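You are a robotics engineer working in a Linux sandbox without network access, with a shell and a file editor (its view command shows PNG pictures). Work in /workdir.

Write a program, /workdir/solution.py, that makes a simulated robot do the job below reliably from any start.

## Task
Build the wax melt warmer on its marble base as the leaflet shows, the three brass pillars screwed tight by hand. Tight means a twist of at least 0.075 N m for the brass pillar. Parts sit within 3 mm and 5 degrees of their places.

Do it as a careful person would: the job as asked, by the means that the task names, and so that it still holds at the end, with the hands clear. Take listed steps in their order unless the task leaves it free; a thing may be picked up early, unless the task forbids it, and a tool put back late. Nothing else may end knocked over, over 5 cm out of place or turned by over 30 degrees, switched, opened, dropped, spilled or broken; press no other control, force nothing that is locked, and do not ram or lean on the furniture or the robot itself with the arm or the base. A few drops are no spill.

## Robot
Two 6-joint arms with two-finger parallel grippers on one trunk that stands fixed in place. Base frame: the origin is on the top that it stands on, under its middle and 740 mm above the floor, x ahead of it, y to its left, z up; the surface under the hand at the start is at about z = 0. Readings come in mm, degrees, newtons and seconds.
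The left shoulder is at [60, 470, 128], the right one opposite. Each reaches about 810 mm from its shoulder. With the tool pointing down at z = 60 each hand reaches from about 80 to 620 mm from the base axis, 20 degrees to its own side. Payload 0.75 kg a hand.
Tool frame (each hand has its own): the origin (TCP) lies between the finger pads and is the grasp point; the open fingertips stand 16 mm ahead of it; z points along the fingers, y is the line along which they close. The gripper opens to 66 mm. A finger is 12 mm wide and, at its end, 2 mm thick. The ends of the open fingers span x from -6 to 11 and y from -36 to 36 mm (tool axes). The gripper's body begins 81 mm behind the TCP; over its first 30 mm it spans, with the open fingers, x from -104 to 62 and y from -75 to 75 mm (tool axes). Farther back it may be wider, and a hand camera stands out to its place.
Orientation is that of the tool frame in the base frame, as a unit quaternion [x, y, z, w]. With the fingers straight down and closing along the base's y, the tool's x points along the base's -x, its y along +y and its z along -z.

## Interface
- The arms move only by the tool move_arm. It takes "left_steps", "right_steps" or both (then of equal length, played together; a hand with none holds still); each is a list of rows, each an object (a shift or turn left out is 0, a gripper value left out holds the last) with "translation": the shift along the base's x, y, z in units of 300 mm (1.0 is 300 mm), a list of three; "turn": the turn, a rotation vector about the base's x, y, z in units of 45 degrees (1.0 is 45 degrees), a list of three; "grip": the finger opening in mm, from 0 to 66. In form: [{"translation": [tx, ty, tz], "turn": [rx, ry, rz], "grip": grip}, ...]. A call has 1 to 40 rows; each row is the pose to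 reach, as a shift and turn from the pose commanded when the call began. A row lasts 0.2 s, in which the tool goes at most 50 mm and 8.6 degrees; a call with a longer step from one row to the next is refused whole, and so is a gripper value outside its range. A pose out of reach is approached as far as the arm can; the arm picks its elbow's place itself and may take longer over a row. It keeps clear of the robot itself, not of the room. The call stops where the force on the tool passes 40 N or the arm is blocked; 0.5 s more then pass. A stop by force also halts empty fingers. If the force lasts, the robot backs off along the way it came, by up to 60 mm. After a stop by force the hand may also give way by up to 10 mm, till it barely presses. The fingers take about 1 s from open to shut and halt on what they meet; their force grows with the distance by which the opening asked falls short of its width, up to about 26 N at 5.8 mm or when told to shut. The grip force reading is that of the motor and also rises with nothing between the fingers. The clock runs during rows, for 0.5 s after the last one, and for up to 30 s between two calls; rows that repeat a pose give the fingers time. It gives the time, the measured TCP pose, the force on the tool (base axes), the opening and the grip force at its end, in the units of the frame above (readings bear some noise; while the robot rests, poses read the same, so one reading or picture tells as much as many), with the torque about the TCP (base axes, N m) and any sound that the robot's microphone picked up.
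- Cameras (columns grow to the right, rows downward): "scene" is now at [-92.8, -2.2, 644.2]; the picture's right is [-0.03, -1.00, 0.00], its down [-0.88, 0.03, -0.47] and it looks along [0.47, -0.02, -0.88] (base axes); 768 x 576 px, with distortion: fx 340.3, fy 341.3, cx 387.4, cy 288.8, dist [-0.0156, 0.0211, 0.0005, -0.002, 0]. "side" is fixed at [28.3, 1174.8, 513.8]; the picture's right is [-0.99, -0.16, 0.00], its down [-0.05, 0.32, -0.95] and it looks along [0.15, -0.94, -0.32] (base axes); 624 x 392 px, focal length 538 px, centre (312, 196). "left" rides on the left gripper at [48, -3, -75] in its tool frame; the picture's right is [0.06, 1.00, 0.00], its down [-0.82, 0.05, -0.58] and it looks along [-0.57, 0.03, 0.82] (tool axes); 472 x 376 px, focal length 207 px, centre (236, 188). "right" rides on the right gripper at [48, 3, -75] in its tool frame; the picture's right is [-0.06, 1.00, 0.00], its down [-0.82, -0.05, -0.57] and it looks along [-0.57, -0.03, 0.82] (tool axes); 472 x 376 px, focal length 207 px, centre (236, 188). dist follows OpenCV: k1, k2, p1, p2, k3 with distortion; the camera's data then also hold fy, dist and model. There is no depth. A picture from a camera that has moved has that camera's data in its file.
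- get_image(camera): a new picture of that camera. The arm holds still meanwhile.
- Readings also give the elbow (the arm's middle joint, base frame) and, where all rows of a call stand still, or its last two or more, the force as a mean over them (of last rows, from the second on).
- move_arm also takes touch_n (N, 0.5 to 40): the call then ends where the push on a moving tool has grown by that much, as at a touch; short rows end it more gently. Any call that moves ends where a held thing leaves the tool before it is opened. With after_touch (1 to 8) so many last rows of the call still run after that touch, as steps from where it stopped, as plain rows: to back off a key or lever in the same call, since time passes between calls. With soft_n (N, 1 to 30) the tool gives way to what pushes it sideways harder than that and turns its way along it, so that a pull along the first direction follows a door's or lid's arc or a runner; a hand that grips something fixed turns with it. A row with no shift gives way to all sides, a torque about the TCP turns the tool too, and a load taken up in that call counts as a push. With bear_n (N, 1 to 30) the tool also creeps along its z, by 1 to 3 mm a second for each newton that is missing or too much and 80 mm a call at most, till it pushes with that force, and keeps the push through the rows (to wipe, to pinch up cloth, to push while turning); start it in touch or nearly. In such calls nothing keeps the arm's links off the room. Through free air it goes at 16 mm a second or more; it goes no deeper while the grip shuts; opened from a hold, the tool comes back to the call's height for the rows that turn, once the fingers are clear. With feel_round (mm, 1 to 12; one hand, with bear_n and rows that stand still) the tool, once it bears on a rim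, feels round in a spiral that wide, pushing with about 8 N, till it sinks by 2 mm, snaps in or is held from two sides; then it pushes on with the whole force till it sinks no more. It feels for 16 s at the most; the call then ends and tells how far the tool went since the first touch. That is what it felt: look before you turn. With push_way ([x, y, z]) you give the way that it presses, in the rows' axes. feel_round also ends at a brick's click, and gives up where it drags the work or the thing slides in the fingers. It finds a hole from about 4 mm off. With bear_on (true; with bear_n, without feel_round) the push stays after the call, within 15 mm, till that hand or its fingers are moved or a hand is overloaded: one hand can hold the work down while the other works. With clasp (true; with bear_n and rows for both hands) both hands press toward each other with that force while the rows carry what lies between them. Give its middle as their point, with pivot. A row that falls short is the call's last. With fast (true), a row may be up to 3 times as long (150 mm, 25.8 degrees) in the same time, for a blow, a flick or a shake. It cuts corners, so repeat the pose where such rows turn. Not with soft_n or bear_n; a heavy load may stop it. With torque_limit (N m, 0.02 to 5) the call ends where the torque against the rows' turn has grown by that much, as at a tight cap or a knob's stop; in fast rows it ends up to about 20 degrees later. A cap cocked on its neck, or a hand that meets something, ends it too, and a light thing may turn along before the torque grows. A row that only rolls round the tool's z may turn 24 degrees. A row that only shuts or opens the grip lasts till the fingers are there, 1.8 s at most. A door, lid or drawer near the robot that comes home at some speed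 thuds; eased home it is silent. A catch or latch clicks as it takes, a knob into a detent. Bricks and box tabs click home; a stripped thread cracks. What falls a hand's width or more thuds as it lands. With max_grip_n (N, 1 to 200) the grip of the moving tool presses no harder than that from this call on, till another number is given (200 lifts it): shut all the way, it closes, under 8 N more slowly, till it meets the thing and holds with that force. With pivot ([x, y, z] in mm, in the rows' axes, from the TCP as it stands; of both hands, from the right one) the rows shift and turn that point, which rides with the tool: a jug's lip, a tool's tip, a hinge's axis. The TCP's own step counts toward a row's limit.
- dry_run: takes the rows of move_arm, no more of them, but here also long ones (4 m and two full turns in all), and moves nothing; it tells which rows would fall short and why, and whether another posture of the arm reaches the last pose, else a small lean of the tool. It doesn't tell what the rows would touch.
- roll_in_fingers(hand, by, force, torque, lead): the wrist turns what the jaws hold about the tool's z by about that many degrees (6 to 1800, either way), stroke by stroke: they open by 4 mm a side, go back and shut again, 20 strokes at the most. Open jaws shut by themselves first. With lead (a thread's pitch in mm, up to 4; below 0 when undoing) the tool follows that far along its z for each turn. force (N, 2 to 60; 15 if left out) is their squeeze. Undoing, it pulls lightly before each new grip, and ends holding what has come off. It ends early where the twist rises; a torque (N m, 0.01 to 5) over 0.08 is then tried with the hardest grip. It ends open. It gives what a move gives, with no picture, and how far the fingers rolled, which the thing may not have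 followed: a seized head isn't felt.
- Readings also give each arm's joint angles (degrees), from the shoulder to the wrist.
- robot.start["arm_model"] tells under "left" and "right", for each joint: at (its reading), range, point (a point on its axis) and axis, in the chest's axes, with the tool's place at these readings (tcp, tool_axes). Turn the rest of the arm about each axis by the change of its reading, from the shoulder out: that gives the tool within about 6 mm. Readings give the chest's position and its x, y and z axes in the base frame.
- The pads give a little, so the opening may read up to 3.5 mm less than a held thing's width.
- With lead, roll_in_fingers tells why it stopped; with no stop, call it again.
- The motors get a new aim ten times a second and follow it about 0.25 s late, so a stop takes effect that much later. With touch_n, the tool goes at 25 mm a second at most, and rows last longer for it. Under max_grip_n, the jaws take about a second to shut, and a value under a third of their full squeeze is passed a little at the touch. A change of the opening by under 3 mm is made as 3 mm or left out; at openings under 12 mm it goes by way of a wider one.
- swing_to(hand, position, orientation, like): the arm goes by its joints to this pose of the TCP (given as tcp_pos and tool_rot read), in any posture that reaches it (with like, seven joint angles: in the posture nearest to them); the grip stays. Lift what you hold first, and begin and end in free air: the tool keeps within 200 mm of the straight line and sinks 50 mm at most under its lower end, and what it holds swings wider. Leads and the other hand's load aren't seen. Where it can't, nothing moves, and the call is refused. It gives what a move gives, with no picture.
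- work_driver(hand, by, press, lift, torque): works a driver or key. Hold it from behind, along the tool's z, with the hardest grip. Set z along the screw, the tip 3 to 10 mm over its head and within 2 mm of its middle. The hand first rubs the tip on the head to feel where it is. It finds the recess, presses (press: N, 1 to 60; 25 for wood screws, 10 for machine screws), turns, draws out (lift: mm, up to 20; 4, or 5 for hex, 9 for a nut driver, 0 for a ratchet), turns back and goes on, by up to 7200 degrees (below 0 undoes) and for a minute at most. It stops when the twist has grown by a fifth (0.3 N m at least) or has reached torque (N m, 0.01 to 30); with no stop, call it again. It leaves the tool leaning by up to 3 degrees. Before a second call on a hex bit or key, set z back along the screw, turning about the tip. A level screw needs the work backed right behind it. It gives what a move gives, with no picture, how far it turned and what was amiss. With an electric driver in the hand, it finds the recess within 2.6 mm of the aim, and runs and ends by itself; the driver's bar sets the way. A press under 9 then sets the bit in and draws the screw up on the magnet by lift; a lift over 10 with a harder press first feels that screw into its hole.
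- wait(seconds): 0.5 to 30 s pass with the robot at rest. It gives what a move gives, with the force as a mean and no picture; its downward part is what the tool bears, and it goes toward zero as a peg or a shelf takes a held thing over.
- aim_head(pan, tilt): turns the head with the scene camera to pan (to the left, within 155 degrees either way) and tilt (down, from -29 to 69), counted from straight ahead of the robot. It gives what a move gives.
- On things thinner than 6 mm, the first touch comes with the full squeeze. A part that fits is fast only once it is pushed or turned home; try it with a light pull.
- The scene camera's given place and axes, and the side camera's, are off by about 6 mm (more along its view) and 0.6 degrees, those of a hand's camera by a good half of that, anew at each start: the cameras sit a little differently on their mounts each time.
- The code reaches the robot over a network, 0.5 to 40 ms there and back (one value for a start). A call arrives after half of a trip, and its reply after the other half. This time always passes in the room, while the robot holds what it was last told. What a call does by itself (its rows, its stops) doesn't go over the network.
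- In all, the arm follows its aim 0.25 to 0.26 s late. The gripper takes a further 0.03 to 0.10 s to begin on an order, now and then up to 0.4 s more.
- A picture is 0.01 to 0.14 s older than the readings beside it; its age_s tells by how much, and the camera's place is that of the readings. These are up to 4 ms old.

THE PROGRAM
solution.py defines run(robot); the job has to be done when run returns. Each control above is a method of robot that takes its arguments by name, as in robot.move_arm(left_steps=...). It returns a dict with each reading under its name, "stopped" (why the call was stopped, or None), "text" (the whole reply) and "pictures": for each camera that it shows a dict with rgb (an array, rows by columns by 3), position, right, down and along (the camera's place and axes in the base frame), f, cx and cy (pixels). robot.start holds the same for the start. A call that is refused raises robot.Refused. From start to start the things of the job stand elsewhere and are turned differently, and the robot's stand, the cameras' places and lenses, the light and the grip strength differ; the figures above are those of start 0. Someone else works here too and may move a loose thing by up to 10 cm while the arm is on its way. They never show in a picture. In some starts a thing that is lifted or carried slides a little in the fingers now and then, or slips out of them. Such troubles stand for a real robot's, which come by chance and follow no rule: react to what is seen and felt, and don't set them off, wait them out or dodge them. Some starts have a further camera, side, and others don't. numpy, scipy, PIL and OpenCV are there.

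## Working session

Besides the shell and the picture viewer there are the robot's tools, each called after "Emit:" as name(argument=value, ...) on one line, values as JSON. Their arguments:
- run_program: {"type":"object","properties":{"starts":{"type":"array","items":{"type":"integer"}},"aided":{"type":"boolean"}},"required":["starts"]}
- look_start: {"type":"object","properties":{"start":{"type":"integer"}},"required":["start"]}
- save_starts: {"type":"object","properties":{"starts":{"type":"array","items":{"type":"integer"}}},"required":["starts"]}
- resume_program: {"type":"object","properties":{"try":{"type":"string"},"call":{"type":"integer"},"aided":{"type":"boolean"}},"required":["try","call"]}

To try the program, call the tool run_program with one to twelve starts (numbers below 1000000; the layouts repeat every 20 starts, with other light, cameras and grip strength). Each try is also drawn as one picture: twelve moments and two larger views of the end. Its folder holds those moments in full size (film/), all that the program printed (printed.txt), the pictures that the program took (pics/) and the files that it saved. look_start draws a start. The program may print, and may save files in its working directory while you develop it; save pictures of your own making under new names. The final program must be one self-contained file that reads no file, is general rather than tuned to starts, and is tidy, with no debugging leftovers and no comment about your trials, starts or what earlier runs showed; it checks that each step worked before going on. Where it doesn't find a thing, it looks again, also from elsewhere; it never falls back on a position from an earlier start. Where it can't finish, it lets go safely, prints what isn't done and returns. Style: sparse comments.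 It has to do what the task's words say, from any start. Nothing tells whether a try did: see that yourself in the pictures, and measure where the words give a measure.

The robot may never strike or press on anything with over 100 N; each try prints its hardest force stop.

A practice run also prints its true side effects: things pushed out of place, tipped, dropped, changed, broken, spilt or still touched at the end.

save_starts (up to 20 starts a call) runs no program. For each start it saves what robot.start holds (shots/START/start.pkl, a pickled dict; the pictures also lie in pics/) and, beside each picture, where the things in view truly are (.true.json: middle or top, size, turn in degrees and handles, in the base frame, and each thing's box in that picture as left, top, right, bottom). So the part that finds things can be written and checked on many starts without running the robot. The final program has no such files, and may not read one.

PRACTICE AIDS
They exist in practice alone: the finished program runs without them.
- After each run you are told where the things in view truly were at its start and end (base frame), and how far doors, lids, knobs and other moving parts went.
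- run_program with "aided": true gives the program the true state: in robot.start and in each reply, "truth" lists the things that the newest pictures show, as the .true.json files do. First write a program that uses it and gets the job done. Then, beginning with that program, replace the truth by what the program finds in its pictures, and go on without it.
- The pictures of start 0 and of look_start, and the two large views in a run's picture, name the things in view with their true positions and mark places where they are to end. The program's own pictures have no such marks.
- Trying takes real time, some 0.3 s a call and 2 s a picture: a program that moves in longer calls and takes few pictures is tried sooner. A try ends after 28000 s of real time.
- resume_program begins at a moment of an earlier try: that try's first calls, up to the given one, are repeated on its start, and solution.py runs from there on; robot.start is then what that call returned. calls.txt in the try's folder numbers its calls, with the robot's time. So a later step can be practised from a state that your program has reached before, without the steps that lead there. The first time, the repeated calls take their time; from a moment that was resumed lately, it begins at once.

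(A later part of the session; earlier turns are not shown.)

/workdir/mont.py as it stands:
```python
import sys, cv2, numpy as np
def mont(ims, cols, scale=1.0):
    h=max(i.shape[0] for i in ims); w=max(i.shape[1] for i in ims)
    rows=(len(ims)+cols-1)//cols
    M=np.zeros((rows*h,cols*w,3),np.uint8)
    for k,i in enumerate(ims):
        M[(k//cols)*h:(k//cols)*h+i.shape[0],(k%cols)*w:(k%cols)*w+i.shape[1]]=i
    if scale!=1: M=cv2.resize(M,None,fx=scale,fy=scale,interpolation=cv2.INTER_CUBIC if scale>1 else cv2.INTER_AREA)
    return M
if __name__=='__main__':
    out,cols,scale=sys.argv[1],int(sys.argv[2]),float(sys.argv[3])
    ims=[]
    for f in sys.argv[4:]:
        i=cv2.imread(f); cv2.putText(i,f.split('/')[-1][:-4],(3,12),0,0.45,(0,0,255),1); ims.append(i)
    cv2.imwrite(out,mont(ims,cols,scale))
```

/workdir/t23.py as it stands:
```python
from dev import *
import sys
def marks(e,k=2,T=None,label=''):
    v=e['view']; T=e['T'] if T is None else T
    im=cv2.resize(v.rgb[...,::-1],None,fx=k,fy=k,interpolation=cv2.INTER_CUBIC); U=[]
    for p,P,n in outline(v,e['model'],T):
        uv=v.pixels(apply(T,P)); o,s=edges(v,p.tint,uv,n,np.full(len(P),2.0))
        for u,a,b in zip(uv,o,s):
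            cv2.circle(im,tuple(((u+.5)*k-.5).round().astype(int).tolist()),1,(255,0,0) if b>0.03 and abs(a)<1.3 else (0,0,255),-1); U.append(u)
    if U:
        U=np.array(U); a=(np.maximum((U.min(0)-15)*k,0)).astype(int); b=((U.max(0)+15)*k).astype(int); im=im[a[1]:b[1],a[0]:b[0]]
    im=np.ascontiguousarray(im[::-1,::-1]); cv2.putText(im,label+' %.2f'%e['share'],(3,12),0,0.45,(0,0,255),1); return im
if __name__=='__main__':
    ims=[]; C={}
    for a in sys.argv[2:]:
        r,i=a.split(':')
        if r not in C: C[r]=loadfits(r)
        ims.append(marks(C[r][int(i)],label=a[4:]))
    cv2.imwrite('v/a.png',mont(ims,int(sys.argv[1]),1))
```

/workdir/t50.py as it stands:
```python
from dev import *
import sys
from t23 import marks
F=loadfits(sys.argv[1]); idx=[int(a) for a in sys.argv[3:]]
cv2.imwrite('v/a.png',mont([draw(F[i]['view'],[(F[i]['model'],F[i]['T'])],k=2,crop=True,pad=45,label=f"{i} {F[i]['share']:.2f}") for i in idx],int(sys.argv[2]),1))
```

Emit:
run_program(starts=[43,44,45,46,47,48,49,50,51,52,53,54])

```text
start 43: the program ran to its end; ended at 818 s after 430 calls; force stops 0; side effects: none; picture: runs/030_start43/film.png
truly, at the start (base frame, mm): marble warmer base middle [367.0, 40.0, 15.0], turned 10.0 degrees; teal tealight holder middle [390.0, 436.0, 13.0], turned 77.0 degrees; red night light middle [199.0, 130.0, 11.0], turned -129.0 degrees; amber pane middle [281.0, 202.0, 48.0], turned -89.0 degrees; amber pane middle [331.0, 203.0, 48.0], turned -89.0 degrees; amber pane middle [381.0, 204.0, 48.0], turned -89.0 degrees; black top plate middle [156.0, -229.0, 9.0], turned -171.0 degrees; white melt dish middle [345.0, -251.0, 11.0], turned -130.0 degrees; purple wax melt middle [339.0, 291.0, 10.0], turned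 91.0 degrees; brass pillar middle [275.0, -125.0, 59.0], turned -91.0 degrees; brass pillar middle [325.0, -126.0, 59.0], turned -91.0 degrees; brass pillar middle [375.0, -127.0, 59.0], turned -91.0 degrees; pillar block middle [325.0, -126.0, 11.0], turned -91.0 degrees; pane stand middle [331.0, 203.0, 12.0], turned -89.0 degrees; medium mould tube middle [323.0, -380.0, 40.0], turned -90.0 degrees; slim mould tube middle [418.0, -380.0, 50.0], turned -90.0 degrees
truly, at the end (base frame, mm): marble warmer base middle [366.0, 51.0, 15.0], turned 14.0 degrees; teal tealight holder middle [366.0, 51.0, 31.0], turned 60.0 degrees; red night light middle [367.0, 51.0, 48.0], turned -86.0 degrees; amber pane middle [376.0, 13.0, 56.0], turned 13.0 degrees; amber pane middle [326.0, 63.0, 56.0], turned -106.0 degrees; amber pane middle [395.0, 78.0, 56.0], turned -47.0 degrees; black top plate middle [366.0, 51.0, 122.0], turned 134.0 degrees; white melt dish middle [367.0, 51.0, 135.0], turned -100.0 degrees; purple wax melt middle [367.0, 51.0, 145.0], turned 82.0 degrees; brass pillar middle [353.0, 105.0, 71.0], turned -62.0 degrees; brass pillar middle [420.0, 35.0, 71.0], turned -75.0 degrees; brass pillar middle [325.0, 12.0, 71.0], turned -76.0 degrees; medium mould tube middle [323.0, -380.0, 40.0], turned -90.0 degrees; red mould foot middle [323.0, -470.0, 10.0], turned -90.0 degrees; wide mould tube middle [228.0, -380.0, 31.0], turned -90.0 degrees; yellow mould foot middle [228.0, -470.0, 10.0], turned -90.0 degrees
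  TROUBLE t107 c38 f26 stopped in row 8 (left hand): the held thing left the tool; the commanded pose is now the measured one 0.0 [381.  439.6  47.3]
  FOUND teal holder [381.7 439.1   0. ] None
  TROUBLE t664 c353 f160 stopped in row 8 (right hand): the held thing left the tool; the commanded pose is now the measured one 0.0 [ 152.8 -232.2   46.6]
  FOUND top plate [ 146.3 -232.7    0. ] None
  SOUND t739 c389 f180 {'heard': 'thud'}
  TROUBLE t739 c389 f180 stopped in row 9 (right hand): the held thing left the tool; the commanded pose is now the measured one 0.0 [ 336.9 -252.8  177.8]
  FOUND melt dish [ 311.  -238.3    0. ] None
hol lig pil pil pil pan pan pan pla dis mel [1082, 1090, 1089]

start 44: the program ran to its end; ended at 773 s after 399 calls; force stops 0; side effects: none; picture: runs/030_start44/film.png
truly, at the start (base frame, mm): marble warmer base middle [403.0, 93.0, 15.0], turned -92.0 degrees; teal tealight holder middle [440.0, 366.0, 13.0], turned 49.0 degrees; red night light middle [133.0, 355.0, 11.0], turned -93.0 degrees; amber pane middle [296.0, 247.0, 48.0], turned -95.0 degrees; amber pane middle [346.0, 242.0, 48.0], turned -95.0 degrees; amber pane middle [395.0, 238.0, 48.0], turned -95.0 degrees; black top plate middle [359.0, -193.0, 9.0], turned -178.0 degrees; white melt dish middle [238.0, 92.0, 11.0], turned 15.0 degrees; purple wax melt middle [513.0, 330.0, 10.0], turned -10.0 degrees; brass pillar middle [358.0, -75.0, 59.0], turned -91.0 degrees; brass pillar middle [408.0, -76.0, 59.0], turned -91.0 degrees; brass pillar middle [458.0, -77.0, 59.0], turned -91.0 degrees; pane stand middle [346.0, 242.0, 12.0], turned -95.0 degrees; pillar block middle [408.0, -76.0, 11.0], turned -91.0 degrees; medium mould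 tube middle [373.0, -330.0, 40.0], turned -90.0 degrees; warmer leaflet middle [642.0, 80.0, 133.0], turned -90.0 degrees
truly, at the end (base frame, mm): marble warmer base middle [400.0, 113.0, 15.0], turned -94.0 degrees; teal tealight holder middle [400.0, 112.0, 31.0], turned 16.0 degrees; red night light middle [401.0, 112.0, 48.0], turned -6.0 degrees; amber pane middle [417.0, 77.0, 56.0], turned 26.0 degrees; amber pane middle [361.0, 115.0, 56.0], turned -94.0 degrees; amber pane middle [422.0, 145.0, 56.0], turned -34.0 degrees; black top plate middle [400.0, 113.0, 122.0], turned -94.0 degrees; white melt dish middle [401.0, 113.0, 135.0], turned 12.0 degrees; purple wax melt middle [401.0, 112.0, 145.0], turned -43.0 degrees; brass pillar middle [456.0, 109.0, 71.0], turned -79.0 degrees; brass pillar middle [376.0, 163.0, 71.0], turned -75.0 degrees; brass pillar middle [369.0, 66.0, 71.0], turned -79.0 degrees; yellow mould foot middle [278.0, -420.0, 10.0], turned -90.0 degrees; red mould foot middle [373.0, -420.0, 10.0], turned -90.0 degrees; wide mould tube middle [278.0, -330.0, 31.0], turned -90.0 degrees; medium mould tube middle [373.0, -330.0, 40.0], turned -90.0 degrees
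  TROUBLE t638 c335 f150 the top plate is not where it was 66.0 [ 368.8 -198.2   55.7]
  FOUND top plate [ 292.4 -189.4    0. ] None
  TROUBLE t659 c341 f157 the top plate has moved 65.8 [ 291.2 -184.4   55.3]
hol lig pil pil pil pil pan pan pan pla dis mel [1097, 1107, 1095]

start 45: the program ran to its end; ended at 233 s after 98 calls; force stops 0; side effects: none; picture: runs/030_start45/film.png
truly, at the start (base frame, mm): marble warmer base middle [280.0, 33.0, 15.0], turned -88.0 degrees; teal tealight holder middle [244.0, 417.0, 13.0], turned 80.0 degrees; red night light middle [506.0, 315.0, 11.0], turned -78.0 degrees; amber pane middle [230.0, 172.0, 48.0], turned -79.0 degrees; amber pane middle [279.0, 181.0, 48.0], turned -79.0 degrees; amber pane middle [328.0, 191.0, 48.0], turned -79.0 degrees; black top plate middle [306.0, -227.0, 9.0], turned 107.0 degrees; white melt dish middle [444.0, -222.0, 11.0], turned 105.0 degrees; purple wax melt middle [415.0, 212.0, 10.0], turned -27.0 degrees; brass pillar middle [341.0, -93.0, 59.0], turned -88.0 degrees; brass pillar middle [391.0, -92.0, 59.0], turned -88.0 degrees; brass pillar middle [441.0, -90.0, 59.0], turned -88.0 degrees; pillar block middle [391.0, -92.0, 11.0], turned -88.0 degrees; pane stand middle [279.0, 181.0, 12.0], turned -79.0 degrees; warmer leaflet middle [597.0, 3.0, 133.0], turned -91.0 degrees; medium mould tube middle [323.0, -380.0, 40.0], turned -90.0 degrees
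truly, at the end (base frame, mm): marble warmer base middle [280.0, 33.0, 15.0], turned -88.0 degrees; teal tealight holder middle [280.0, 33.0, 31.0], turned 41.0 degrees; red night light middle [318.0, 60.0, 41.0], turned -113.0 degrees; amber pane middle [230.0, 172.0, 48.0], turned -79.0 degrees; amber pane middle [279.0, 181.0, 48.0], turned -79.0 degrees; amber pane middle [328.0, 191.0, 48.0], turned -79.0 degrees; black top plate middle [306.0, -227.0, 9.0], turned 107.0 degrees; white melt dish middle [444.0, -222.0, 11.0], turned 105.0 degrees; purple wax melt middle [415.0, 212.0, 10.0], turned -27.0 degrees; brass pillar middle [341.0, -93.0, 59.0], turned -88.0 degrees; brass pillar middle [391.0, -92.0, 59.0], turned -88.0 degrees; brass pillar middle [441.0, -90.0, 59.0], turned -88.0 degrees; medium mould tube middle [323.0, -380.0, 40.0], turned -90.0 degrees; red mould foot middle [323.0, -470.0, 10.0], turned -90.0 degrees; wide mould tube middle [228.0, -380.0, 31.0], turned -90.0 degrees; yellow mould foot middle [228.0, -470.0, 10.0], turned -90.0 degrees
  TROUBLE t144 c54 f38 stopped in row 26 (left hand): the held thing left the tool; the commanded pose is now the measured one 16.2 [291.2  34.9  88.7]
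  FOUND night light [340.2  98.6   0. ] None
  TROUBLE t198 c80 f53 the night light is not where it was 56.0 [337.   98.   56.8]
  FOUND night light [343.6  59.5   0. ] None
FAILURE the night light in the holder the night light is out of reach
hol []

start 46: the program ran to its end; ended at 716 s after 379 calls; force stops 0; side effects: none; picture: runs/030_start46/film.png
truly, at the start (base frame, mm): marble warmer base middle [344.0, 127.0, 15.0], turned -80.0 degrees; teal tealight holder middle [191.0, 368.0, 13.0], turned -70.0 degrees; red night light middle [214.0, 455.0, 11.0], turned 174.0 degrees; amber pane middle [327.0, 331.0, 48.0], turned -102.0 degrees; amber pane middle [376.0, 321.0, 48.0], turned -102.0 degrees; amber pane middle [425.0, 311.0, 48.0], turned -102.0 degrees; black top plate middle [241.0, -146.0, 9.0], turned -94.0 degrees; white melt dish middle [560.0, -156.0, 11.0], turned -121.0 degrees; purple wax melt middle [391.0, 465.0, 10.0], turned 39.0 degrees; brass pillar middle [254.0, -14.0, 59.0], turned -88.0 degrees; brass pillar middle [304.0, -12.0, 59.0], turned -88.0 degrees; brass pillar middle [354.0, -11.0, 59.0], turned -88.0 degrees; pillar block middle [304.0, -12.0, 11.0], turned -88.0 degrees; pane stand middle [376.0, 321.0, 12.0], turned -102.0 degrees; wide mould tube middle [278.0, -280.0, 31.0], turned -90.0 degrees; medium mould tube middle [373.0, -280.0, 40.0], turned -90.0 degrees
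truly, at the end (base frame, mm): marble warmer base middle [341.0, 143.0, 15.0], turned -87.0 degrees; teal tealight holder middle [341.0, 143.0, 31.0], turned -82.0 degrees; red night light middle [341.0, 142.0, 48.0], turned 102.0 degrees; amber pane middle [362.0, 111.0, 56.0], turned 33.0 degrees; amber pane middle [302.0, 140.0, 56.0], turned -87.0 degrees; amber pane middle [357.0, 176.0, 56.0], turned -27.0 degrees; black top plate middle [340.0, 142.0, 122.0], turned -87.0 degrees; white melt dish middle [340.0, 142.0, 135.0], turned -83.0 degrees; purple wax melt middle [340.0, 141.0, 145.0], turned -19.0 degrees; brass pillar middle [397.0, 146.0, 71.0], turned -117.0 degrees; brass pillar middle [316.0, 93.0, 71.0], turned -131.0 degrees; brass pillar middle [310.0, 190.0, 71.0], turned -87.0 degrees; yellow mould foot middle [278.0, -370.0, 10.0], turned -90.0 degrees; red mould foot middle [373.0, -370.0, 10.0], turned -90.0 degrees; wide mould tube middle [278.0, -280.0, 31.0], turned -90.0 degrees; medium mould tube middle [373.0, -280.0, 40.0], turned -90.0 degrees
  SLID t535 c292 f123 amber pane [ 2.5 -0.7 -2.4  0.6  0.  -0.4]
  SLID t621 c333 f152 top plate [ 0.5  0.   0.7  1.5 -0.1  3. ]
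hol lig pil pil pil pan pan pan pla dis mel [1086, 1093, 1105]

start 47: the program ran to its end; ended at 783 s after 408 calls; force stops 0; side effects: none; picture: runs/030_start47/film.png
truly, at the start (base frame, mm): marble warmer base middle [367.0, 24.0, 15.0], turned -173.0 degrees; teal tealight holder middle [269.0, 346.0, 13.0], turned -144.0 degrees; red night light middle [575.0, 354.0, 11.0], turned -142.0 degrees; amber pane middle [268.0, 230.0, 48.0], turned -98.0 degrees; amber pane middle [318.0, 224.0, 48.0], turned -98.0 degrees; amber pane middle [367.0, 217.0, 48.0], turned -98.0 degrees; black top plate middle [139.0, -5.0, 9.0], turned -4.0 degrees; white melt dish middle [236.0, -172.0, 11.0], turned 155.0 degrees; purple wax melt middle [446.0, 243.0, 10.0], turned -121.0 degrees; brass pillar middle [387.0, -116.0, 59.0], turned -108.0 degrees; brass pillar middle [435.0, -132.0, 59.0], turned -108.0 degrees; brass pillar middle [482.0, -148.0, 59.0], turned -108.0 degrees; pillar block middle [435.0, -132.0, 11.0], turned -108.0 degrees; pane stand middle [318.0, 224.0, 12.0], turned -98.0 degrees; medium mould tube middle [373.0, -380.0, 40.0], turned -90.0 degrees; wide mould tube middle [278.0, -380.0, 31.0], turned -90.0 degrees
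truly, at the end (base frame, mm): marble warmer base middle [361.0, 27.0, 15.0], turned -180.0 degrees; teal tealight holder middle [362.0, 27.0, 31.0], turned -161.0 degrees; red night light middle [362.0, 27.0, 48.0], turned -113.0 degrees; amber pane middle [395.0, 7.0, 56.0], turned -120.0 degrees; amber pane middle [361.0, 64.0, 56.0], turned 0.0 degrees; amber pane middle [327.0, 6.0, 56.0], turned -60.0 degrees; black top plate middle [362.0, 26.0, 122.0], turned 60.0 degrees; white melt dish middle [362.0, 26.0, 135.0], turned 155.0 degrees; purple wax melt middle [362.0, 26.0, 145.0], turned -151.0 degrees; brass pillar middle [410.0, 55.0, 71.0], turned -103.0 degrees; brass pillar middle [313.0, 54.0, 71.0], turned -71.0 degrees; brass pillar middle [361.0, -29.0, 71.0], turned -90.0 degrees; yellow mould foot middle [278.0, -470.0, 10.0], turned -90.0 degrees; wide mould tube middle [278.0, -380.0, 31.0], turned -90.0 degrees; medium mould tube middle [373.0, -380.0, 40.0], turned -90.0 degrees; red mould foot middle [373.0, -470.0, 10.0], turned -90.0 degrees
hol lig pil pil pil pan pan pan pla dis mel [1106, 1115, 1098]

start 48: the program ran to its end; ended at 734 s after 382 calls; force stops 0; side effects: none; picture: runs/030_start48/film.png
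truly, at the start (base frame, mm): marble warmer base middle [297.0, 82.0, 15.0], turned -100.0 degrees; teal tealight holder middle [277.0, 348.0, 13.0], turned -77.0 degrees; red night light middle [421.0, 7.0, 11.0], turned 119.0 degrees; amber pane middle [207.0, 248.0, 48.0], turned -93.0 degrees; amber pane middle [257.0, 246.0, 48.0], turned -93.0 degrees; amber pane middle [307.0, 244.0, 48.0], turned -93.0 degrees; black top plate middle [349.0, -219.0, 9.0], turned -92.0 degrees; white melt dish middle [484.0, -217.0, 11.0], turned -123.0 degrees; purple wax melt middle [396.0, 256.0, 10.0], turned 9.0 degrees; brass pillar middle [235.0, -56.0, 59.0], turned -93.0 degrees; brass pillar middle [285.0, -58.0, 59.0], turned -93.0 degrees; brass pillar middle [335.0, -61.0, 59.0], turned -93.0 degrees; pane stand middle [257.0, 246.0, 12.0], turned -93.0 degrees; pillar block middle [285.0, -58.0, 11.0], turned -93.0 degrees; warmer leaflet middle [574.0, 57.0, 133.0], turned -90.0 degrees; medium mould tube middle [323.0, -330.0, 40.0], turned -90.0 degrees
truly, at the end (base frame, mm): marble warmer base middle [295.0, 95.0, 15.0], turned -100.0 degrees; teal tealight holder middle [296.0, 95.0, 31.0], turned -60.0 degrees; red night light middle [295.0, 95.0, 48.0], turned 106.0 degrees; amber pane middle [310.0, 57.0, 56.0], turned 20.0 degrees; amber pane middle [257.0, 101.0, 56.0], turned -100.0 degrees; amber pane middle [320.0, 125.0, 56.0], turned -40.0 degrees; black top plate middle [295.0, 96.0, 122.0], turned -100.0 degrees; white melt dish middle [296.0, 96.0, 135.0], turned -88.0 degrees; purple wax melt middle [296.0, 97.0, 145.0], turned -15.0 degrees; brass pillar middle [276.0, 148.0, 71.0], turned -100.0 degrees; brass pillar middle [350.0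, 86.0, 71.0], turned -115.0 degrees; brass pillar middle [259.0, 52.0, 71.0], turned -84.0 degrees; red mould foot middle [323.0, -420.0, 10.0], turned -90.0 degrees; yellow mould foot middle [228.0, -420.0, 10.0], turned -90.0 degrees; medium mould tube middle [323.0, -330.0, 40.0], turned -90.0 degrees; wide mould tube middle [228.0, -330.0, 31.0], turned -90.0 degrees
  TROUBLE t611 c319 f144 the top plate has moved 66.0 [ 352.2 -218.7   57.2]
hol lig pil pil pil pan pan pan pla dis mel [1109, 1105, 1085]

start 49: the program ran to its end; ended at 723 s after 377 calls; force stops 0; side effects: none; picture: runs/030_start49/film.png
truly, at the start (base frame, mm): marble warmer base middle [364.0, 34.0, 15.0], turned -71.0 degrees; teal tealight holder middle [193.0, 91.0, 13.0], turned 98.0 degrees; red night light middle [185.0, 251.0, 11.0], turned 49.0 degrees; amber pane middle [291.0, 201.0, 48.0], turned -86.0 degrees; amber pane middle [340.0, 205.0, 48.0], turned -86.0 degrees; amber pane middle [390.0, 208.0, 48.0], turned -86.0 degrees; black top plate middle [145.0, -211.0, 9.0], turned 82.0 degrees; white melt dish middle [528.0, -279.0, 11.0], turned 140.0 degrees; purple wax melt middle [483.0, 301.0, 10.0], turned -152.0 degrees; brass pillar middle [293.0, -98.0, 59.0], turned -95.0 degrees; brass pillar middle [342.0, -102.0, 59.0], turned -95.0 degrees; brass pillar middle [392.0, -106.0, 59.0], turned -95.0 degrees; pillar block middle [342.0, -102.0, 11.0], turned -95.0 degrees; pane stand middle [340.0, 205.0, 12.0], turned -86.0 degrees; warmer leaflet middle [607.0, 2.0, 133.0], turned -81.0 degrees; medium mould tube middle [373.0, -380.0, 40.0], turned -90.0 degrees
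truly, at the end (base frame, mm): marble warmer base middle [364.0, 36.0, 15.0], turned -69.0 degrees; teal tealight holder middle [364.0, 36.0, 31.0], turned 119.0 degrees; red night light middle [364.0, 36.0, 48.0], turned 54.0 degrees; amber pane middle [395.0, 12.0, 62.0], turned -129.0 degrees; amber pane middle [370.0, 75.0, 56.0], turned -9.0 degrees; amber pane middle [328.0, 22.0, 56.0], turned -69.0 degrees; black top plate middle [364.0, 36.0, 122.0], turned 51.0 degrees; white melt dish middle [364.0, 36.0, 135.0], turned 176.0 degrees; purple wax melt middle [364.0, 36.0, 145.0], turned 170.0 degrees; brass pillar middle [416.0, 56.0, 71.0], turned -80.0 degrees; brass pillar middle [320.0, 72.0, 71.0], turned -81.0 degrees; brass pillar middle [355.0, -19.0, 71.0], turned -81.0 degrees; wide mould tube middle [278.0, -380.0, 31.0], turned -90.0 degrees; yellow mould foot middle [278.0, -470.0, 10.0], turned -90.0 degrees; medium mould tube middle [373.0, -380.0, 40.0], turned -90.0 degrees; red mould foot middle [373.0, -470.0, 10.0], turned -90.0 degrees
  SLID t509 c272 f116 amber pane [ 2.2 -0.5  5.8  0.1  0.   0.2]
  SLID t511 c274 f118 amber pane [-6.3  0.2  3.7  0.4 -3.5  0.3]
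hol lig pil pil pil pan pan pan pla dis mel [1099, 1110, 1110]

start 50: the program ran to its end; ended at 738 s after 401 calls; force stops 0; side effects: none; picture: runs/030_start50/film.png
truly, at the start (base frame, mm): marble warmer base middle [302.0, 63.0, 15.0], turned -87.0 degrees; teal tealight holder middle [237.0, 382.0, 13.0], turned 20.0 degrees; red night light middle [419.0, 144.0, 11.0], turned 150.0 degrees; amber pane middle [237.0, 220.0, 48.0], turned -56.0 degrees; amber pane middle [279.0, 248.0, 48.0], turned -56.0 degrees; amber pane middle [320.0, 277.0, 48.0], turned -56.0 degrees; black top plate middle [310.0, -186.0, 9.0], turned 99.0 degrees; white melt dish middle [473.0, -164.0, 11.0], turned 6.0 degrees; purple wax melt middle [413.0, 214.0, 10.0], turned -85.0 degrees; brass pillar middle [276.0, -65.0, 59.0], turned -89.0 degrees; brass pillar middle [326.0, -64.0, 59.0], turned -89.0 degrees; brass pillar middle [376.0, -63.0, 59.0], turned -89.0 degrees; pane stand middle [279.0, 248.0, 12.0], turned -56.0 degrees; pillar block middle [326.0, -64.0, 11.0], turned -89.0 degrees; warmer leaflet middle [580.0, 145.0, 133.0], turned -90.0 degrees; medium mould tube middle [323.0, -330.0, 40.0], turned -90.0 degrees
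truly, at the end (base frame, mm): marble warmer base middle [298.0, 69.0, 15.0], turned -89.0 degrees; teal tealight holder middle [298.0, 69.0, 31.0], turned -10.0 degrees; red night light middle [298.0, 69.0, 48.0], turned 135.0 degrees; amber pane middle [319.0, 35.0, 56.0], turned 31.0 degrees; amber pane middle [259.0, 68.0, 56.0], turned -89.0 degrees; amber pane middle [317.0, 103.0, 56.0], turned -29.0 degrees; black top plate middle [299.0, 69.0, 122.0], turned 151.0 degrees; white melt dish middle [299.0, 70.0, 135.0], turned 37.0 degrees; purple wax melt middle [299.0, 70.0, 145.0], turned -115.0 degrees; brass pillar middle [354.0, 70.0, 71.0], turned -104.0 degrees; brass pillar middle [269.0, 117.0, 71.0], turned -89.0 degrees; brass pillar middle [271.0, 20.0, 71.0], turned -73.0 degrees; red mould foot middle [323.0, -420.0, 10.0], turned -90.0 degrees; yellow mould foot middle [228.0, -420.0, 10.0], turned -90.0 degrees; medium mould tube middle [323.0, -330.0, 40.0], turned -90.0 degrees; wide mould tube middle [228.0, -330.0, 31.0], turned -90.0 degrees
  SLID t195 c90 f61 brass pillar [ 2.2  0.7 -2.3 -0.4  2.1  0.1]
hol lig pil pil pil pil pan pan pan pla dis mel [1092, 1097, 1096]

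start 51: the program ran to its end; ended at 906 s after 427 calls; force stops 0; side effects: none; picture: runs/030_start51/film.png
truly, at the start (base frame, mm): marble warmer base middle [405.0, 27.0, 15.0], turned -79.0 degrees; teal tealight holder middle [582.0, 390.0, 13.0], turned -112.0 degrees; red night light middle [119.0, 302.0, 11.0], turned -25.0 degrees; amber pane middle [259.0, 212.0, 48.0], turned -98.0 degrees; amber pane middle [309.0, 206.0, 48.0], turned -98.0 degrees; amber pane middle [358.0, 199.0, 48.0], turned -98.0 degrees; black top plate middle [206.0, -134.0, 9.0], turned -112.0 degrees; white melt dish middle [446.0, -256.0, 11.0], turned 169.0 degrees; purple wax melt middle [486.0, 247.0, 10.0], turned 17.0 degrees; brass pillar middle [366.0, -141.0, 59.0], turned -90.0 degrees; brass pillar middle [416.0, -141.0, 59.0], turned -90.0 degrees; brass pillar middle [466.0, -141.0, 59.0], turned -90.0 degrees; pillar block middle [416.0, -141.0, 11.0], turned -90.0 degrees; pane stand middle [309.0, 206.0, 12.0], turned -98.0 degrees; wide mould tube middle [278.0, -380.0, 31.0], turned -90.0 degrees; medium mould tube middle [373.0, -380.0, 40.0], turned -90.0 degrees
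truly, at the end (base frame, mm): marble warmer base middle [407.0, 31.0, 15.0], turned -81.0 degrees; teal tealight holder middle [407.0, 30.0, 31.0], turned -149.0 degrees; red night light middle [407.0, 30.0, 48.0], turned -4.0 degrees; amber pane middle [432.0, -1.0, 56.0], turned -141.0 degrees; amber pane middle [421.0, 67.0, 56.0], turned -21.0 degrees; amber pane middle [368.0, 24.0, 56.0], turned -81.0 degrees; black top plate middle [407.0, 30.0, 122.0], turned -82.0 degrees; white melt dish middle [407.0, 31.0, 135.0], turned -167.0 degrees; purple wax melt middle [407.0, 32.0, 145.0], turned -5.0 degrees; brass pillar middle [462.0, 39.0, 71.0], turned -80.0 degrees; brass pillar middle [372.0, 74.0, 71.0], turned -81.0 degrees; brass pillar middle [386.0, -22.0, 71.0], turned -81.0 degrees; wide mould tube middle [278.0, -380.0, 31.0], turned -90.0 degrees; yellow mould foot middle [278.0, -470.0, 10.0], turned -90.0 degrees; medium mould tube middle [373.0, -380.0, 40.0], turned -90.0 degrees; red mould foot middle [373.0, -470.0, 10.0], turned -90.0 degrees
  TROUBLE t666 c316 f131 the amber pane needs another grasp 10.9 [372.6  19.7 134.2]
hol lig pil pil pil pan pan pan pan pla dis mel [1120, 1092, 1108]

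start 52: the program ran to its end; ended at 834 s after 438 calls; force stops 0; side effects: none; picture: runs/030_start52/film.png
truly, at the start (base frame, mm): marble warmer base middle [379.0, 67.0, 15.0], turned -83.0 degrees; teal tealight holder middle [147.0, 64.0, 13.0], turned 41.0 degrees; red night light middle [416.0, 330.0, 11.0], turned -72.0 degrees; amber pane middle [268.0, 230.0, 48.0], turned -94.0 degrees; amber pane middle [318.0, 227.0, 48.0], turned -94.0 degrees; amber pane middle [368.0, 224.0, 48.0], turned -94.0 degrees; black top plate middle [242.0, -212.0, 9.0], turned 176.0 degrees; white melt dish middle [445.0, -171.0, 11.0], turned 11.0 degrees; purple wax melt middle [484.0, 430.0, 10.0], turned 105.0 degrees; brass pillar middle [377.0, -89.0, 59.0], turned -79.0 degrees; brass pillar middle [426.0, -79.0, 59.0], turned -79.0 degrees; brass pillar middle [475.0, -69.0, 59.0], turned -79.0 degrees; pane stand middle [318.0, 227.0, 12.0], turned -94.0 degrees; pillar block middle [426.0, -79.0, 11.0], turned -79.0 degrees; wide mould tube middle [278.0, -330.0, 31.0], turned -90.0 degrees; medium mould tube middle [373.0, -330.0, 40.0], turned -90.0 degrees
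truly, at the end (base frame, mm): marble warmer base middle [376.0, 83.0, 15.0], turned -88.0 degrees; teal tealight holder middle [376.0, 83.0, 31.0], turned 117.0 degrees; red night light middle [376.0, 82.0, 48.0], turned -101.0 degrees; amber pane middle [397.0, 50.0, 56.0], turned 32.0 degrees; amber pane middle [337.0, 81.0, 56.0], turned -88.0 degrees; amber pane middle [395.0, 119.0, 56.0], turned -28.0 degrees; black top plate middle [376.0, 83.0, 122.0], turned 152.0 degrees; white melt dish middle [375.0, 82.0, 135.0], turned 43.0 degrees; purple wax melt middle [375.0, 81.0, 145.0], turned 45.0 degrees; brass pillar middle [432.0, 85.0, 71.0], turned -67.0 degrees; brass pillar middle [346.0, 130.0, 71.0], turned -64.0 degrees; brass pillar middle [350.0, 33.0, 71.0], turned -68.0 degrees; yellow mould foot middle [278.0, -420.0, 10.0], turned -90.0 degrees; red mould foot middle [373.0, -420.0, 10.0], turned -90.0 degrees; wide mould tube middle [278.0, -330.0, 31.0], turned -90.0 degrees; medium mould tube middle [373.0, -330.0, 40.0], turned -90.0 degrees
  SLID t321 c160 f81 brass pillar [ 4.3 -0.3 -3.1  0.1  4.4 -0. ]
  SLID t590 c319 f124 amber pane [ 1.5 -0.5  3.8  0.5  0.  -0.3]
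hol lig pil pil pil pil pan pan pan pan pan pla dis mel [1107, 1119, 1121]

start 53: the program ran to its end; ended at 694 s after 376 calls; force stops 0; side effects: none; picture: runs/030_start53/film.png
truly, at the start (base frame, mm): marble warmer base middle [318.0, -36.0, 15.0], turned 175.0 degrees; teal tealight holder middle [410.0, 225.0, 13.0], turned 19.0 degrees; red night light middle [198.0, 166.0, 11.0], turned -6.0 degrees; amber pane middle [274.0, 114.0, 48.0], turned -92.0 degrees; amber pane middle [324.0, 112.0, 48.0], turned -92.0 degrees; amber pane middle [374.0, 110.0, 48.0], turned -92.0 degrees; black top plate middle [140.0, -228.0, 9.0], turned -141.0 degrees; white melt dish middle [397.0, -288.0, 11.0], turned 26.0 degrees; purple wax melt middle [436.0, 290.0, 10.0], turned 106.0 degrees; brass pillar middle [327.0, -194.0, 59.0], turned -79.0 degrees; brass pillar middle [376.0, -185.0, 59.0], turned -79.0 degrees; brass pillar middle [425.0, -175.0, 59.0], turned -79.0 degrees; pane stand middle [324.0, 112.0, 12.0], turned -92.0 degrees; pillar block middle [376.0, -185.0, 11.0], turned -79.0 degrees; medium mould tube middle [323.0, -430.0, 40.0], turned -90.0 degrees; slim mould tube middle [418.0, -430.0, 50.0], turned -90.0 degrees
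truly, at the end (base frame, mm): marble warmer base middle [316.0, -42.0, 15.0], turned 171.0 degrees; teal tealight holder middle [316.0, -42.0, 31.0], turned -3.0 degrees; red night light middle [316.0, -42.0, 48.0], turned -13.0 degrees; amber pane middle [346.0, -66.0, 56.0], turned -129.0 degrees; amber pane middle [280.0, -56.0, 56.0], turned -68.0 degrees; amber pane middle [322.0, -3.0, 56.0], turned -9.0 degrees; black top plate middle [316.0, -42.0, 122.0], turned 172.0 degrees; white melt dish middle [316.0, -41.0, 135.0], turned 46.0 degrees; purple wax melt middle [316.0, -42.0, 145.0], turned 74.0 degrees; brass pillar middle [368.0, -21.0, 71.0], turned -139.0 degrees; brass pillar middle [307.0, -97.0, 71.0], turned -68.0 degrees; brass pillar middle [272.0, -7.0, 71.0], turned -53.0 degrees; medium mould tube middle [323.0, -430.0, 40.0], turned -90.0 degrees; wide mould tube middle [228.0, -430.0, 31.0], turned -90.0 degrees; slim mould tube middle [418.0, -430.0, 50.0], turned -90.0 degrees; red mould foot middle [323.0, -520.0, 10.0], turned -90.0 degrees
hol lig pil pil pil pan pan pan pla dis mel [1172, 1093, 1097]

start 54: the program ran to its end; ended at 824 s after 434 calls; force stops 0; side effects: none; picture: runs/030_start54/film.png
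truly, at the start (base frame, mm): marble warmer base middle [318.0, -20.0, 15.0], turned -90.0 degrees; teal tealight holder middle [187.0, 15.0, 13.0], turned 93.0 degrees; red night light middle [119.0, 196.0, 11.0], turned -10.0 degrees; amber pane middle [284.0, 151.0, 48.0], turned -108.0 degrees; amber pane middle [331.0, 136.0, 48.0], turned -108.0 degrees; amber pane middle [379.0, 120.0, 48.0], turned -108.0 degrees; black top plate middle [274.0, -282.0, 9.0], turned -172.0 degrees; white melt dish middle [437.0, -1.0, 11.0], turned 6.0 degrees; purple wax melt middle [319.0, 360.0, 10.0], turned 11.0 degrees; brass pillar middle [171.0, -161.0, 59.0], turned -86.0 degrees; brass pillar middle [221.0, -157.0, 59.0], turned -86.0 degrees; brass pillar middle [271.0, -154.0, 59.0], turned -86.0 degrees; pane stand middle [331.0, 136.0, 12.0], turned -108.0 degrees; slim mould tube middle [418.0, -430.0, 50.0], turned -90.0 degrees; medium mould tube middle [323.0, -430.0, 40.0], turned -90.0 degrees; warmer leaflet middle [595.0, -8.0, 133.0], turned -89.0 degrees
truly, at the end (base frame, mm): marble warmer base middle [306.0, -31.0, 15.0], turned -94.0 degrees; teal tealight holder middle [306.0, -32.0, 31.0], turned 73.0 degrees; red night light middle [306.0, -33.0, 48.0], turned 45.0 degrees; amber pane middle [323.0, -66.0, 56.0], turned -154.0 degrees; amber pane middle [268.0, -29.0, 56.0], turned -94.0 degrees; amber pane middle [328.0, 1.0, 56.0], turned -35.0 degrees; black top plate middle [306.0, -31.0, 122.0], turned -94.0 degrees; white melt dish middle [306.0, -32.0, 135.0], turned 47.0 degrees; purple wax melt middle [306.0, -31.0, 145.0], turned -31.0 degrees; brass pillar middle [274.0, -78.0, 71.0], turned -114.0 degrees; brass pillar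 middle [362.0, -36.0, 71.0], turned -79.0 degrees; brass pillar middle [281.0, 19.0, 71.0], turned -49.0 degrees; medium mould tube middle [323.0, -430.0, 40.0], turned -90.0 degrees; wide mould tube middle [228.0, -430.0, 31.0], turned -90.0 degrees; slim mould tube middle [418.0, -430.0, 50.0], turned -90.0 degrees; red mould foot middle [323.0, -520.0, 10.0], turned -90.0 degrees
  SLID t533 c301 f115 amber pane [ 1.  -0.1  2.9  0.3  0.  -0.2]
  TROUBLE t547 c308 f120 the amber pane needs another grasp 10.8 [268.1 -33.5 136.3]
  SLID t621 c338 f133 amber pane [ 4.6 -0.5  9.9  0.4  2.  -0.1]
hol lig pil pil pil pan pan pan pan pan pla dis mel [1086, 1109, 1123]
```

```bash
cd /workdir && grep -v "^left\|^right\|^chest\|^head\|^time" runs/030_start49/log.txt | awk '/CK 6/{p=1} /CK 7/{p=0} p' | cut -c1-150; grep -v "^left\|^right\|^chest\|^head\|^time" runs/030_start45/log.txt | awk '/CK 2/{p=1} p' | cut -c1-250; ls runs/030_start45/pics runs/030_start45/film | tr '\n' ' '
```

```text
CK 6 261
      fit112 track sight pane stand 0.92 313 [-0.1 -1.  -1.4 -0.3 -0.1 -0.8]
      fit113 track sight pane stand 0.92 313 [-0.   1.3 -1.4 -0.3 -0.1 -0.8]
      fit114 track sight pane stand 0.92 313 [-0.   1.3 -1.4 -0.3 -0.1 -0.8]
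 pick t502 c270 f115 l amber pane tilt 8 open 2.1 [-0.4  0.1 -0.4 -0.1 -0.4 -0.1]
      fit115 in_hand refit amber pane 0.80 78 [ 0.  -0.5  0.   0.1  0.   0.2]
  SLID t509 c272 f116 amber pane [ 2.2 -0.5  5.8  0.1  0.   0.2]
      fit116 track sight marble base 0.82 460 [-0.6  0.8 -1.5 -0.2 -0.1 -0. ]
      fit117 in_hand refit amber pane 0.69 62 [ 0.   0.2 -0.   0.4  0.   0.3]
  SLID t511 c274 f118 amber pane [-6.3  0.2  3.7  0.4 -3.5  0.3]
      fit118 track sight marble base 0.82 460 [-0.   0.2 -1.8 -0.2 -0.1  0. ]
   down (0, 0) -3 [-5.2 -0.7  3.9 -0.6  0.4 -0.5] [2.6, -5.4, 12.0]
   down (0, 0) -7 [-7.  -0.8  2.4 -0.9  0.8 -0.4] [1.7, -6.5, 15.8]
 place t525 c280 f119 amber pane
      fit119 seated sight marble base 0.83 445 [ 0.4 -0.5 -1.4 -0.3 -0.7 -0.1]
      fit120 seated sight amber pane 0.78 38 [-1.2 -1.5  1.1  2.  -1.1 -1.5]
 seated True amber pane 0.78 [-1.2 -1.5  1.1  2.  -1.1 -1.5]
CK 2 47
      fit35 track sight night light 1.00 62 [ 0.2  0.5 -0.2  0.   0.  -0. ]
      fit36 track sight night light 1.00 62 [ 0.5  0.2 -0.2  0.   0.  -0. ]
      fit37 track sight night light 1.00 62 [ 1.  -0.3 -0.2  0.   0.  -0. ]
 pick t138 c53 f38 l night light tilt 0 open 37.0 [-0.8 -0.  -1.7  0.1 -0.1 -0.1]
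  TROUBLE t144 c54 f38 stopped in row 26 (left hand): the held thing left the tool; the commanded pose is now the measured one 16.2 [291.2  34.9  88.7]
stopped in row 26 (left hand): the held thing left the tool; the commanded pose is now the measured one
      fit38 seated sight marble base 0.77 287 [ 0.1 -0.4  0.   0.   0.  -0. ]
      fit39 seated sight night light 0.40 19 [-1.8  2.7 -0.9 -1.  -0.7  0. ]
      fit40 seated sight night light 0.21 8 [-2.   2.1 -2.5 -0.3 -0.3 -0. ]
      fit41 seated sight night light 0.23 9 [-1.5  4.6 -4.4 -0.6 -0.1  0. ]
      fit42 seated sight marble base 0.84 326 [ 0.5 -0.1 -1.2  0.   0.8  0.2]
      fit43 seated sight night light 0.49 24 [-3.6  0.2 -1.  -0.2 -1.3  0. ]
      fit44 seated sight night light 0.26 14 [ 0.3 -1.3  3.1  0.7 -1.6 -0. ]
      fit45 seated sight night light 0.18 6 [ 0.4  1.8  0.1 -1.2  0.3  0. ]
      fit46 seated sight marble base 0.75 283 [-0.5 -0.2 -1.1 -0.5 -0.1 -0.1]
      fit47 seated sight night light 0.46 21 [ 1.4  2.1 -1.1 -0.8  0.1 -0. ]
      fit48 seated sight night light 0.31 16 [ 2.5  0.2 -0.2 -0.6  1.7 -0. ]
      fit49 seated sight night light 0.24 9 [ 0.5 -0.6  0.1  0.1  0.1 -0. ]
 seated False night light 0.24 [ 0.5 -0.6  0.1  0.1  0.1 -0. ]
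  FOUND night light [340.2  98.6   0. ] None
      fit50 track sight night light 0.18 13 [ 0.2  0.  -0.1  0.   0.   0. ]
      fit51 track sight night light 0.34 21 [-0.7 -1.2 -0.1 -0.  -0.   0. ]
      fit52 track sight night light 0.47 27 [ 0.  -1.8 -0.   0.  -0.   0. ]
  TROUBLE t198 c80 f53 the night light is not where it was 56.0 [337.   98.   56.8]
  FOUND night light [343.6  59.5   0. ] None
FAILURE the night light in the holder the night light is out of reach
runs/030_start45/film: 00_0s.png 01_20s.png 02_33s.png 03_60s.png 04_75s.png 05_97s.png 06_115s.png 07_138s.png 08_162s.png 09_192s.png 10_205s.png 11_233s.png  runs/030_start45/pics: 000_left.json 000_left.png 000_right.json 000_right.png 000_scene.json 000_scene.png 000_side.json 000_side.png 006_scene.json 006_scene.png 009_left.json 009_left.png 012_left.json 012_left.png 016_left.json 016_left.png 019_left.json 019_left.png 021_left.json 021_left.png 025_right.json 025_right.png 028_right.json 028_right.png 032_right.json 032_right.png 035_right.json 035_right.png 037_right.json 037_right.png 040_scene.json 040_scene.png 043_left.json 043_left.png 053_left.json 053_left.png 055_left.json 055_left.png 061_left.json 061_left.png 064_left.json 064_left.png 076_left.json 076_left.png 078_left.json 078_left.png 081_left.json 081_left.png 083_scene.json 083_scene.png 085_left.json 085_left.png 087_left.json 087_left.png 090_left.json 090_left.png 092_left.json 092_left.png 094_left.json 094_left.png 098_right.json 098_right.png 100_right.json 100_right.png 103_scene.json 103_scene.png 105_left.json 105_left.png 107_left.json 107_left.png 109_left.json 109_left.png 112_left.json 112_left.png 114_left.json 114_left.png 117_right.json 117_right.png 120_right.json 120_right.png 
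```

View /workdir/runs/030_start45/film.png

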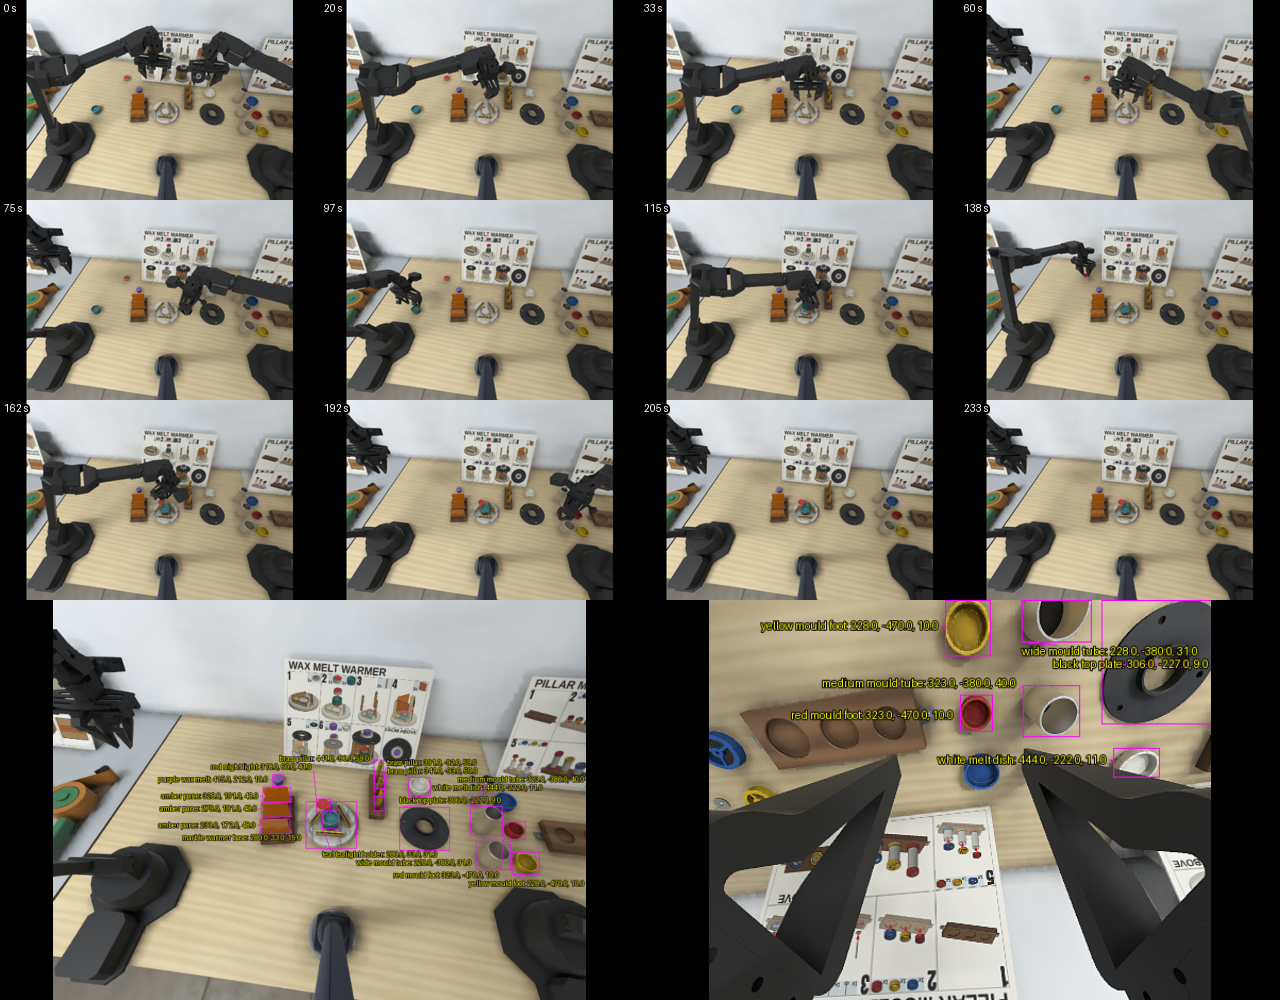

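```bash
cd /workdir && python3 -c "
from dev import *
ims=[cv2.imread('runs/030_start45/pics/%s_left.png'%n)[::-1,::-1] for n in ('055','061','064','085','087','090')]
cv2.imwrite('v/b.png',mont(ims,3,1))"; python3 t50.py 030_start49 3 115 117 120
```

```text
(no output)
```

View /workdir/v/b.png

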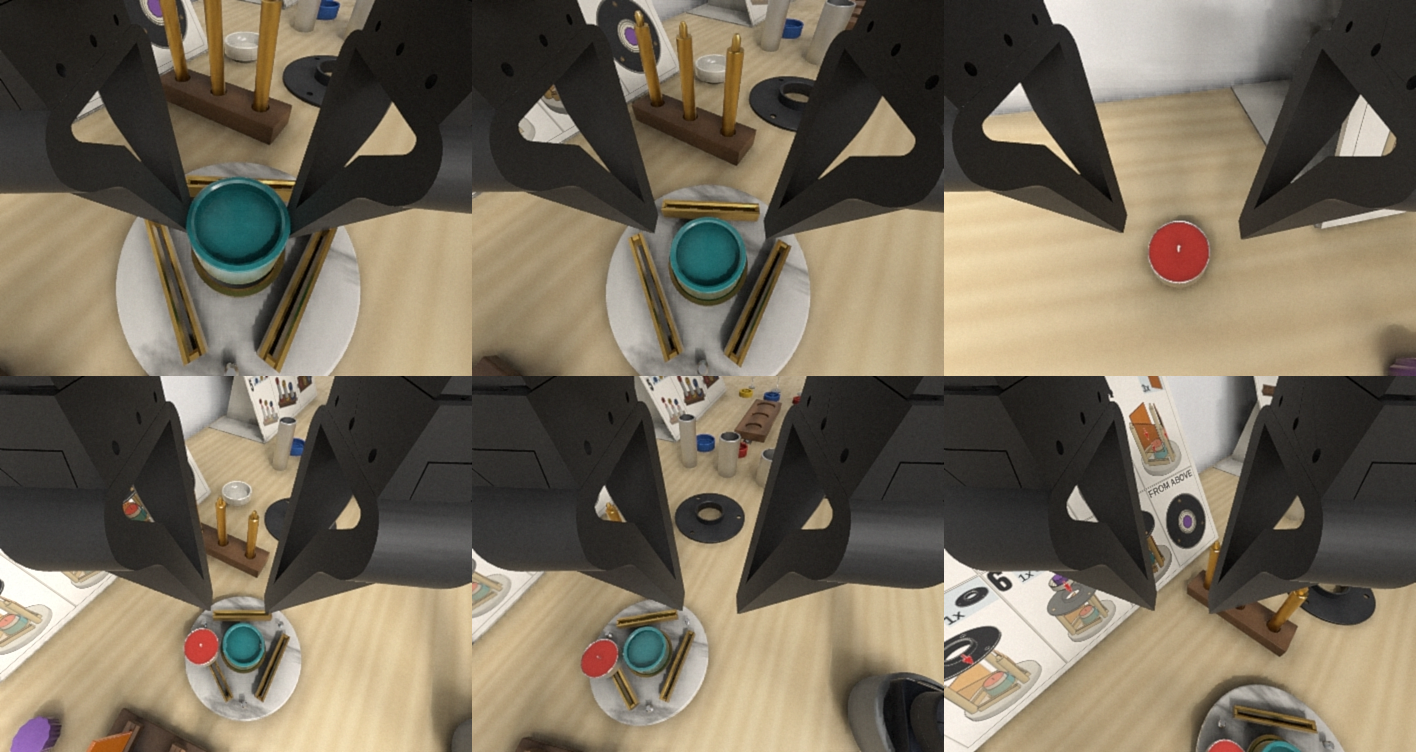

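View /workdir/v/a.png

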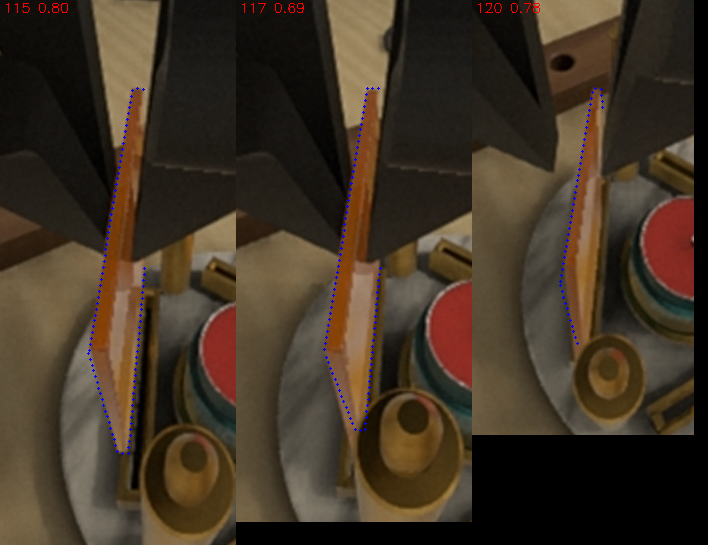

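```bash
cd /workdir && for r in runs/028* runs/029* runs/030*; do grep -B1 "place t.*amber pane" $r/log.txt | grep down | sed "s/^/$(basename $r) /"; done | sed 's/[][]/ /g' | awk '{x=$6;y=$7;z=$8; printf "%s dz%s %.1f %.1f %.1f\n",$1,$5,x,y,z}' | sort -k3 -g | awk '{a[NR]=$0} END{for(i=1;i<=8;i++)print a[i]; print "...",NR; for(i=NR-8;i<=NR;i++)print a[i]}'; for r in runs/028* runs/029* runs/030*; do grep -B1 "place t.*amber pane" $r/log.txt | grep down | sed "s/^/$(basename $r) /"; done | sed 's/[][]/ /g' | awk '{printf "%s dz%s %.1f %.1f %.1f\n",$1,$5,$6,$7,$8}' | sort -k5 -g | tail -8; grep "CK 7\|CK 9" runs/030_start49/log.txt; sed -n 275,290p runs/030_start49/calls.txt | cut -c1-150
```

```text
030_start49 dz-7 -7.0 -0.8 2.4
028_start35 dz-3 -1.6 -0.4 1.4
030_start49 dz-3 -1.2 -0.4 -1.2
028_start33 dz-3 -1.0 0.9 -0.2
029_start17 dz-3 -1.0 0.3 -1.7
029_start40 dz-3 -1.0 0.1 0.1
030_start54 dz-3 -0.8 0.4 0.8
029_start34 dz-3 -0.7 0.5 -0.4
... 98
028_start37 dz-3 0.7 0.8 -0.9
029_start34 dz-3 0.7 0.1 -0.4
028_start35 dz-3 0.8 0.1 -0.3
029_start10 dz-3 0.8 -0.0 -2.1
029_start11 dz-3 0.9 0.5 -0.9
029_start42 dz-3 0.9 -0.4 0.0
030_start49 dz-3 1.0 0.9 0.4
028_start36 dz-3 1.1 -1.0 -0.3
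028_start31 dz-3 1.2 0.5 -0.5
030_start54 dz-3 -0.8 0.4 0.8
029_start14 dz-3 0.0 0.6 0.9
030_start46 dz-3 0.4 0.8 1.0
030_start50 dz-3 0.6 0.7 1.2
029_start14 dz-3 -0.0 0.1 1.3
028_start35 dz-3 -1.6 -0.4 1.4
028_start38 dz-3 -0.2 0.8 1.4
030_start49 dz-7 -7.0 -0.8 2.4
CK 7 283
CK 9 314
275 514.4 s move_arm
276 515.7 s move_arm
277 517.1 s move_arm
278 518.6 s move_arm
279 523.9 s move_arm
280 525.6 s move_arm
281 526.5 s move_arm
282 528.7 s move_arm
283 528.7 s get_image
284 534.5 s move_arm
285 534.5 s get_image
286 538.0 s move_arm
287 539.2 s move_arm
288 539.9 s move_arm
289 542.0 s move_arm
290 549.5 s move_arm
```

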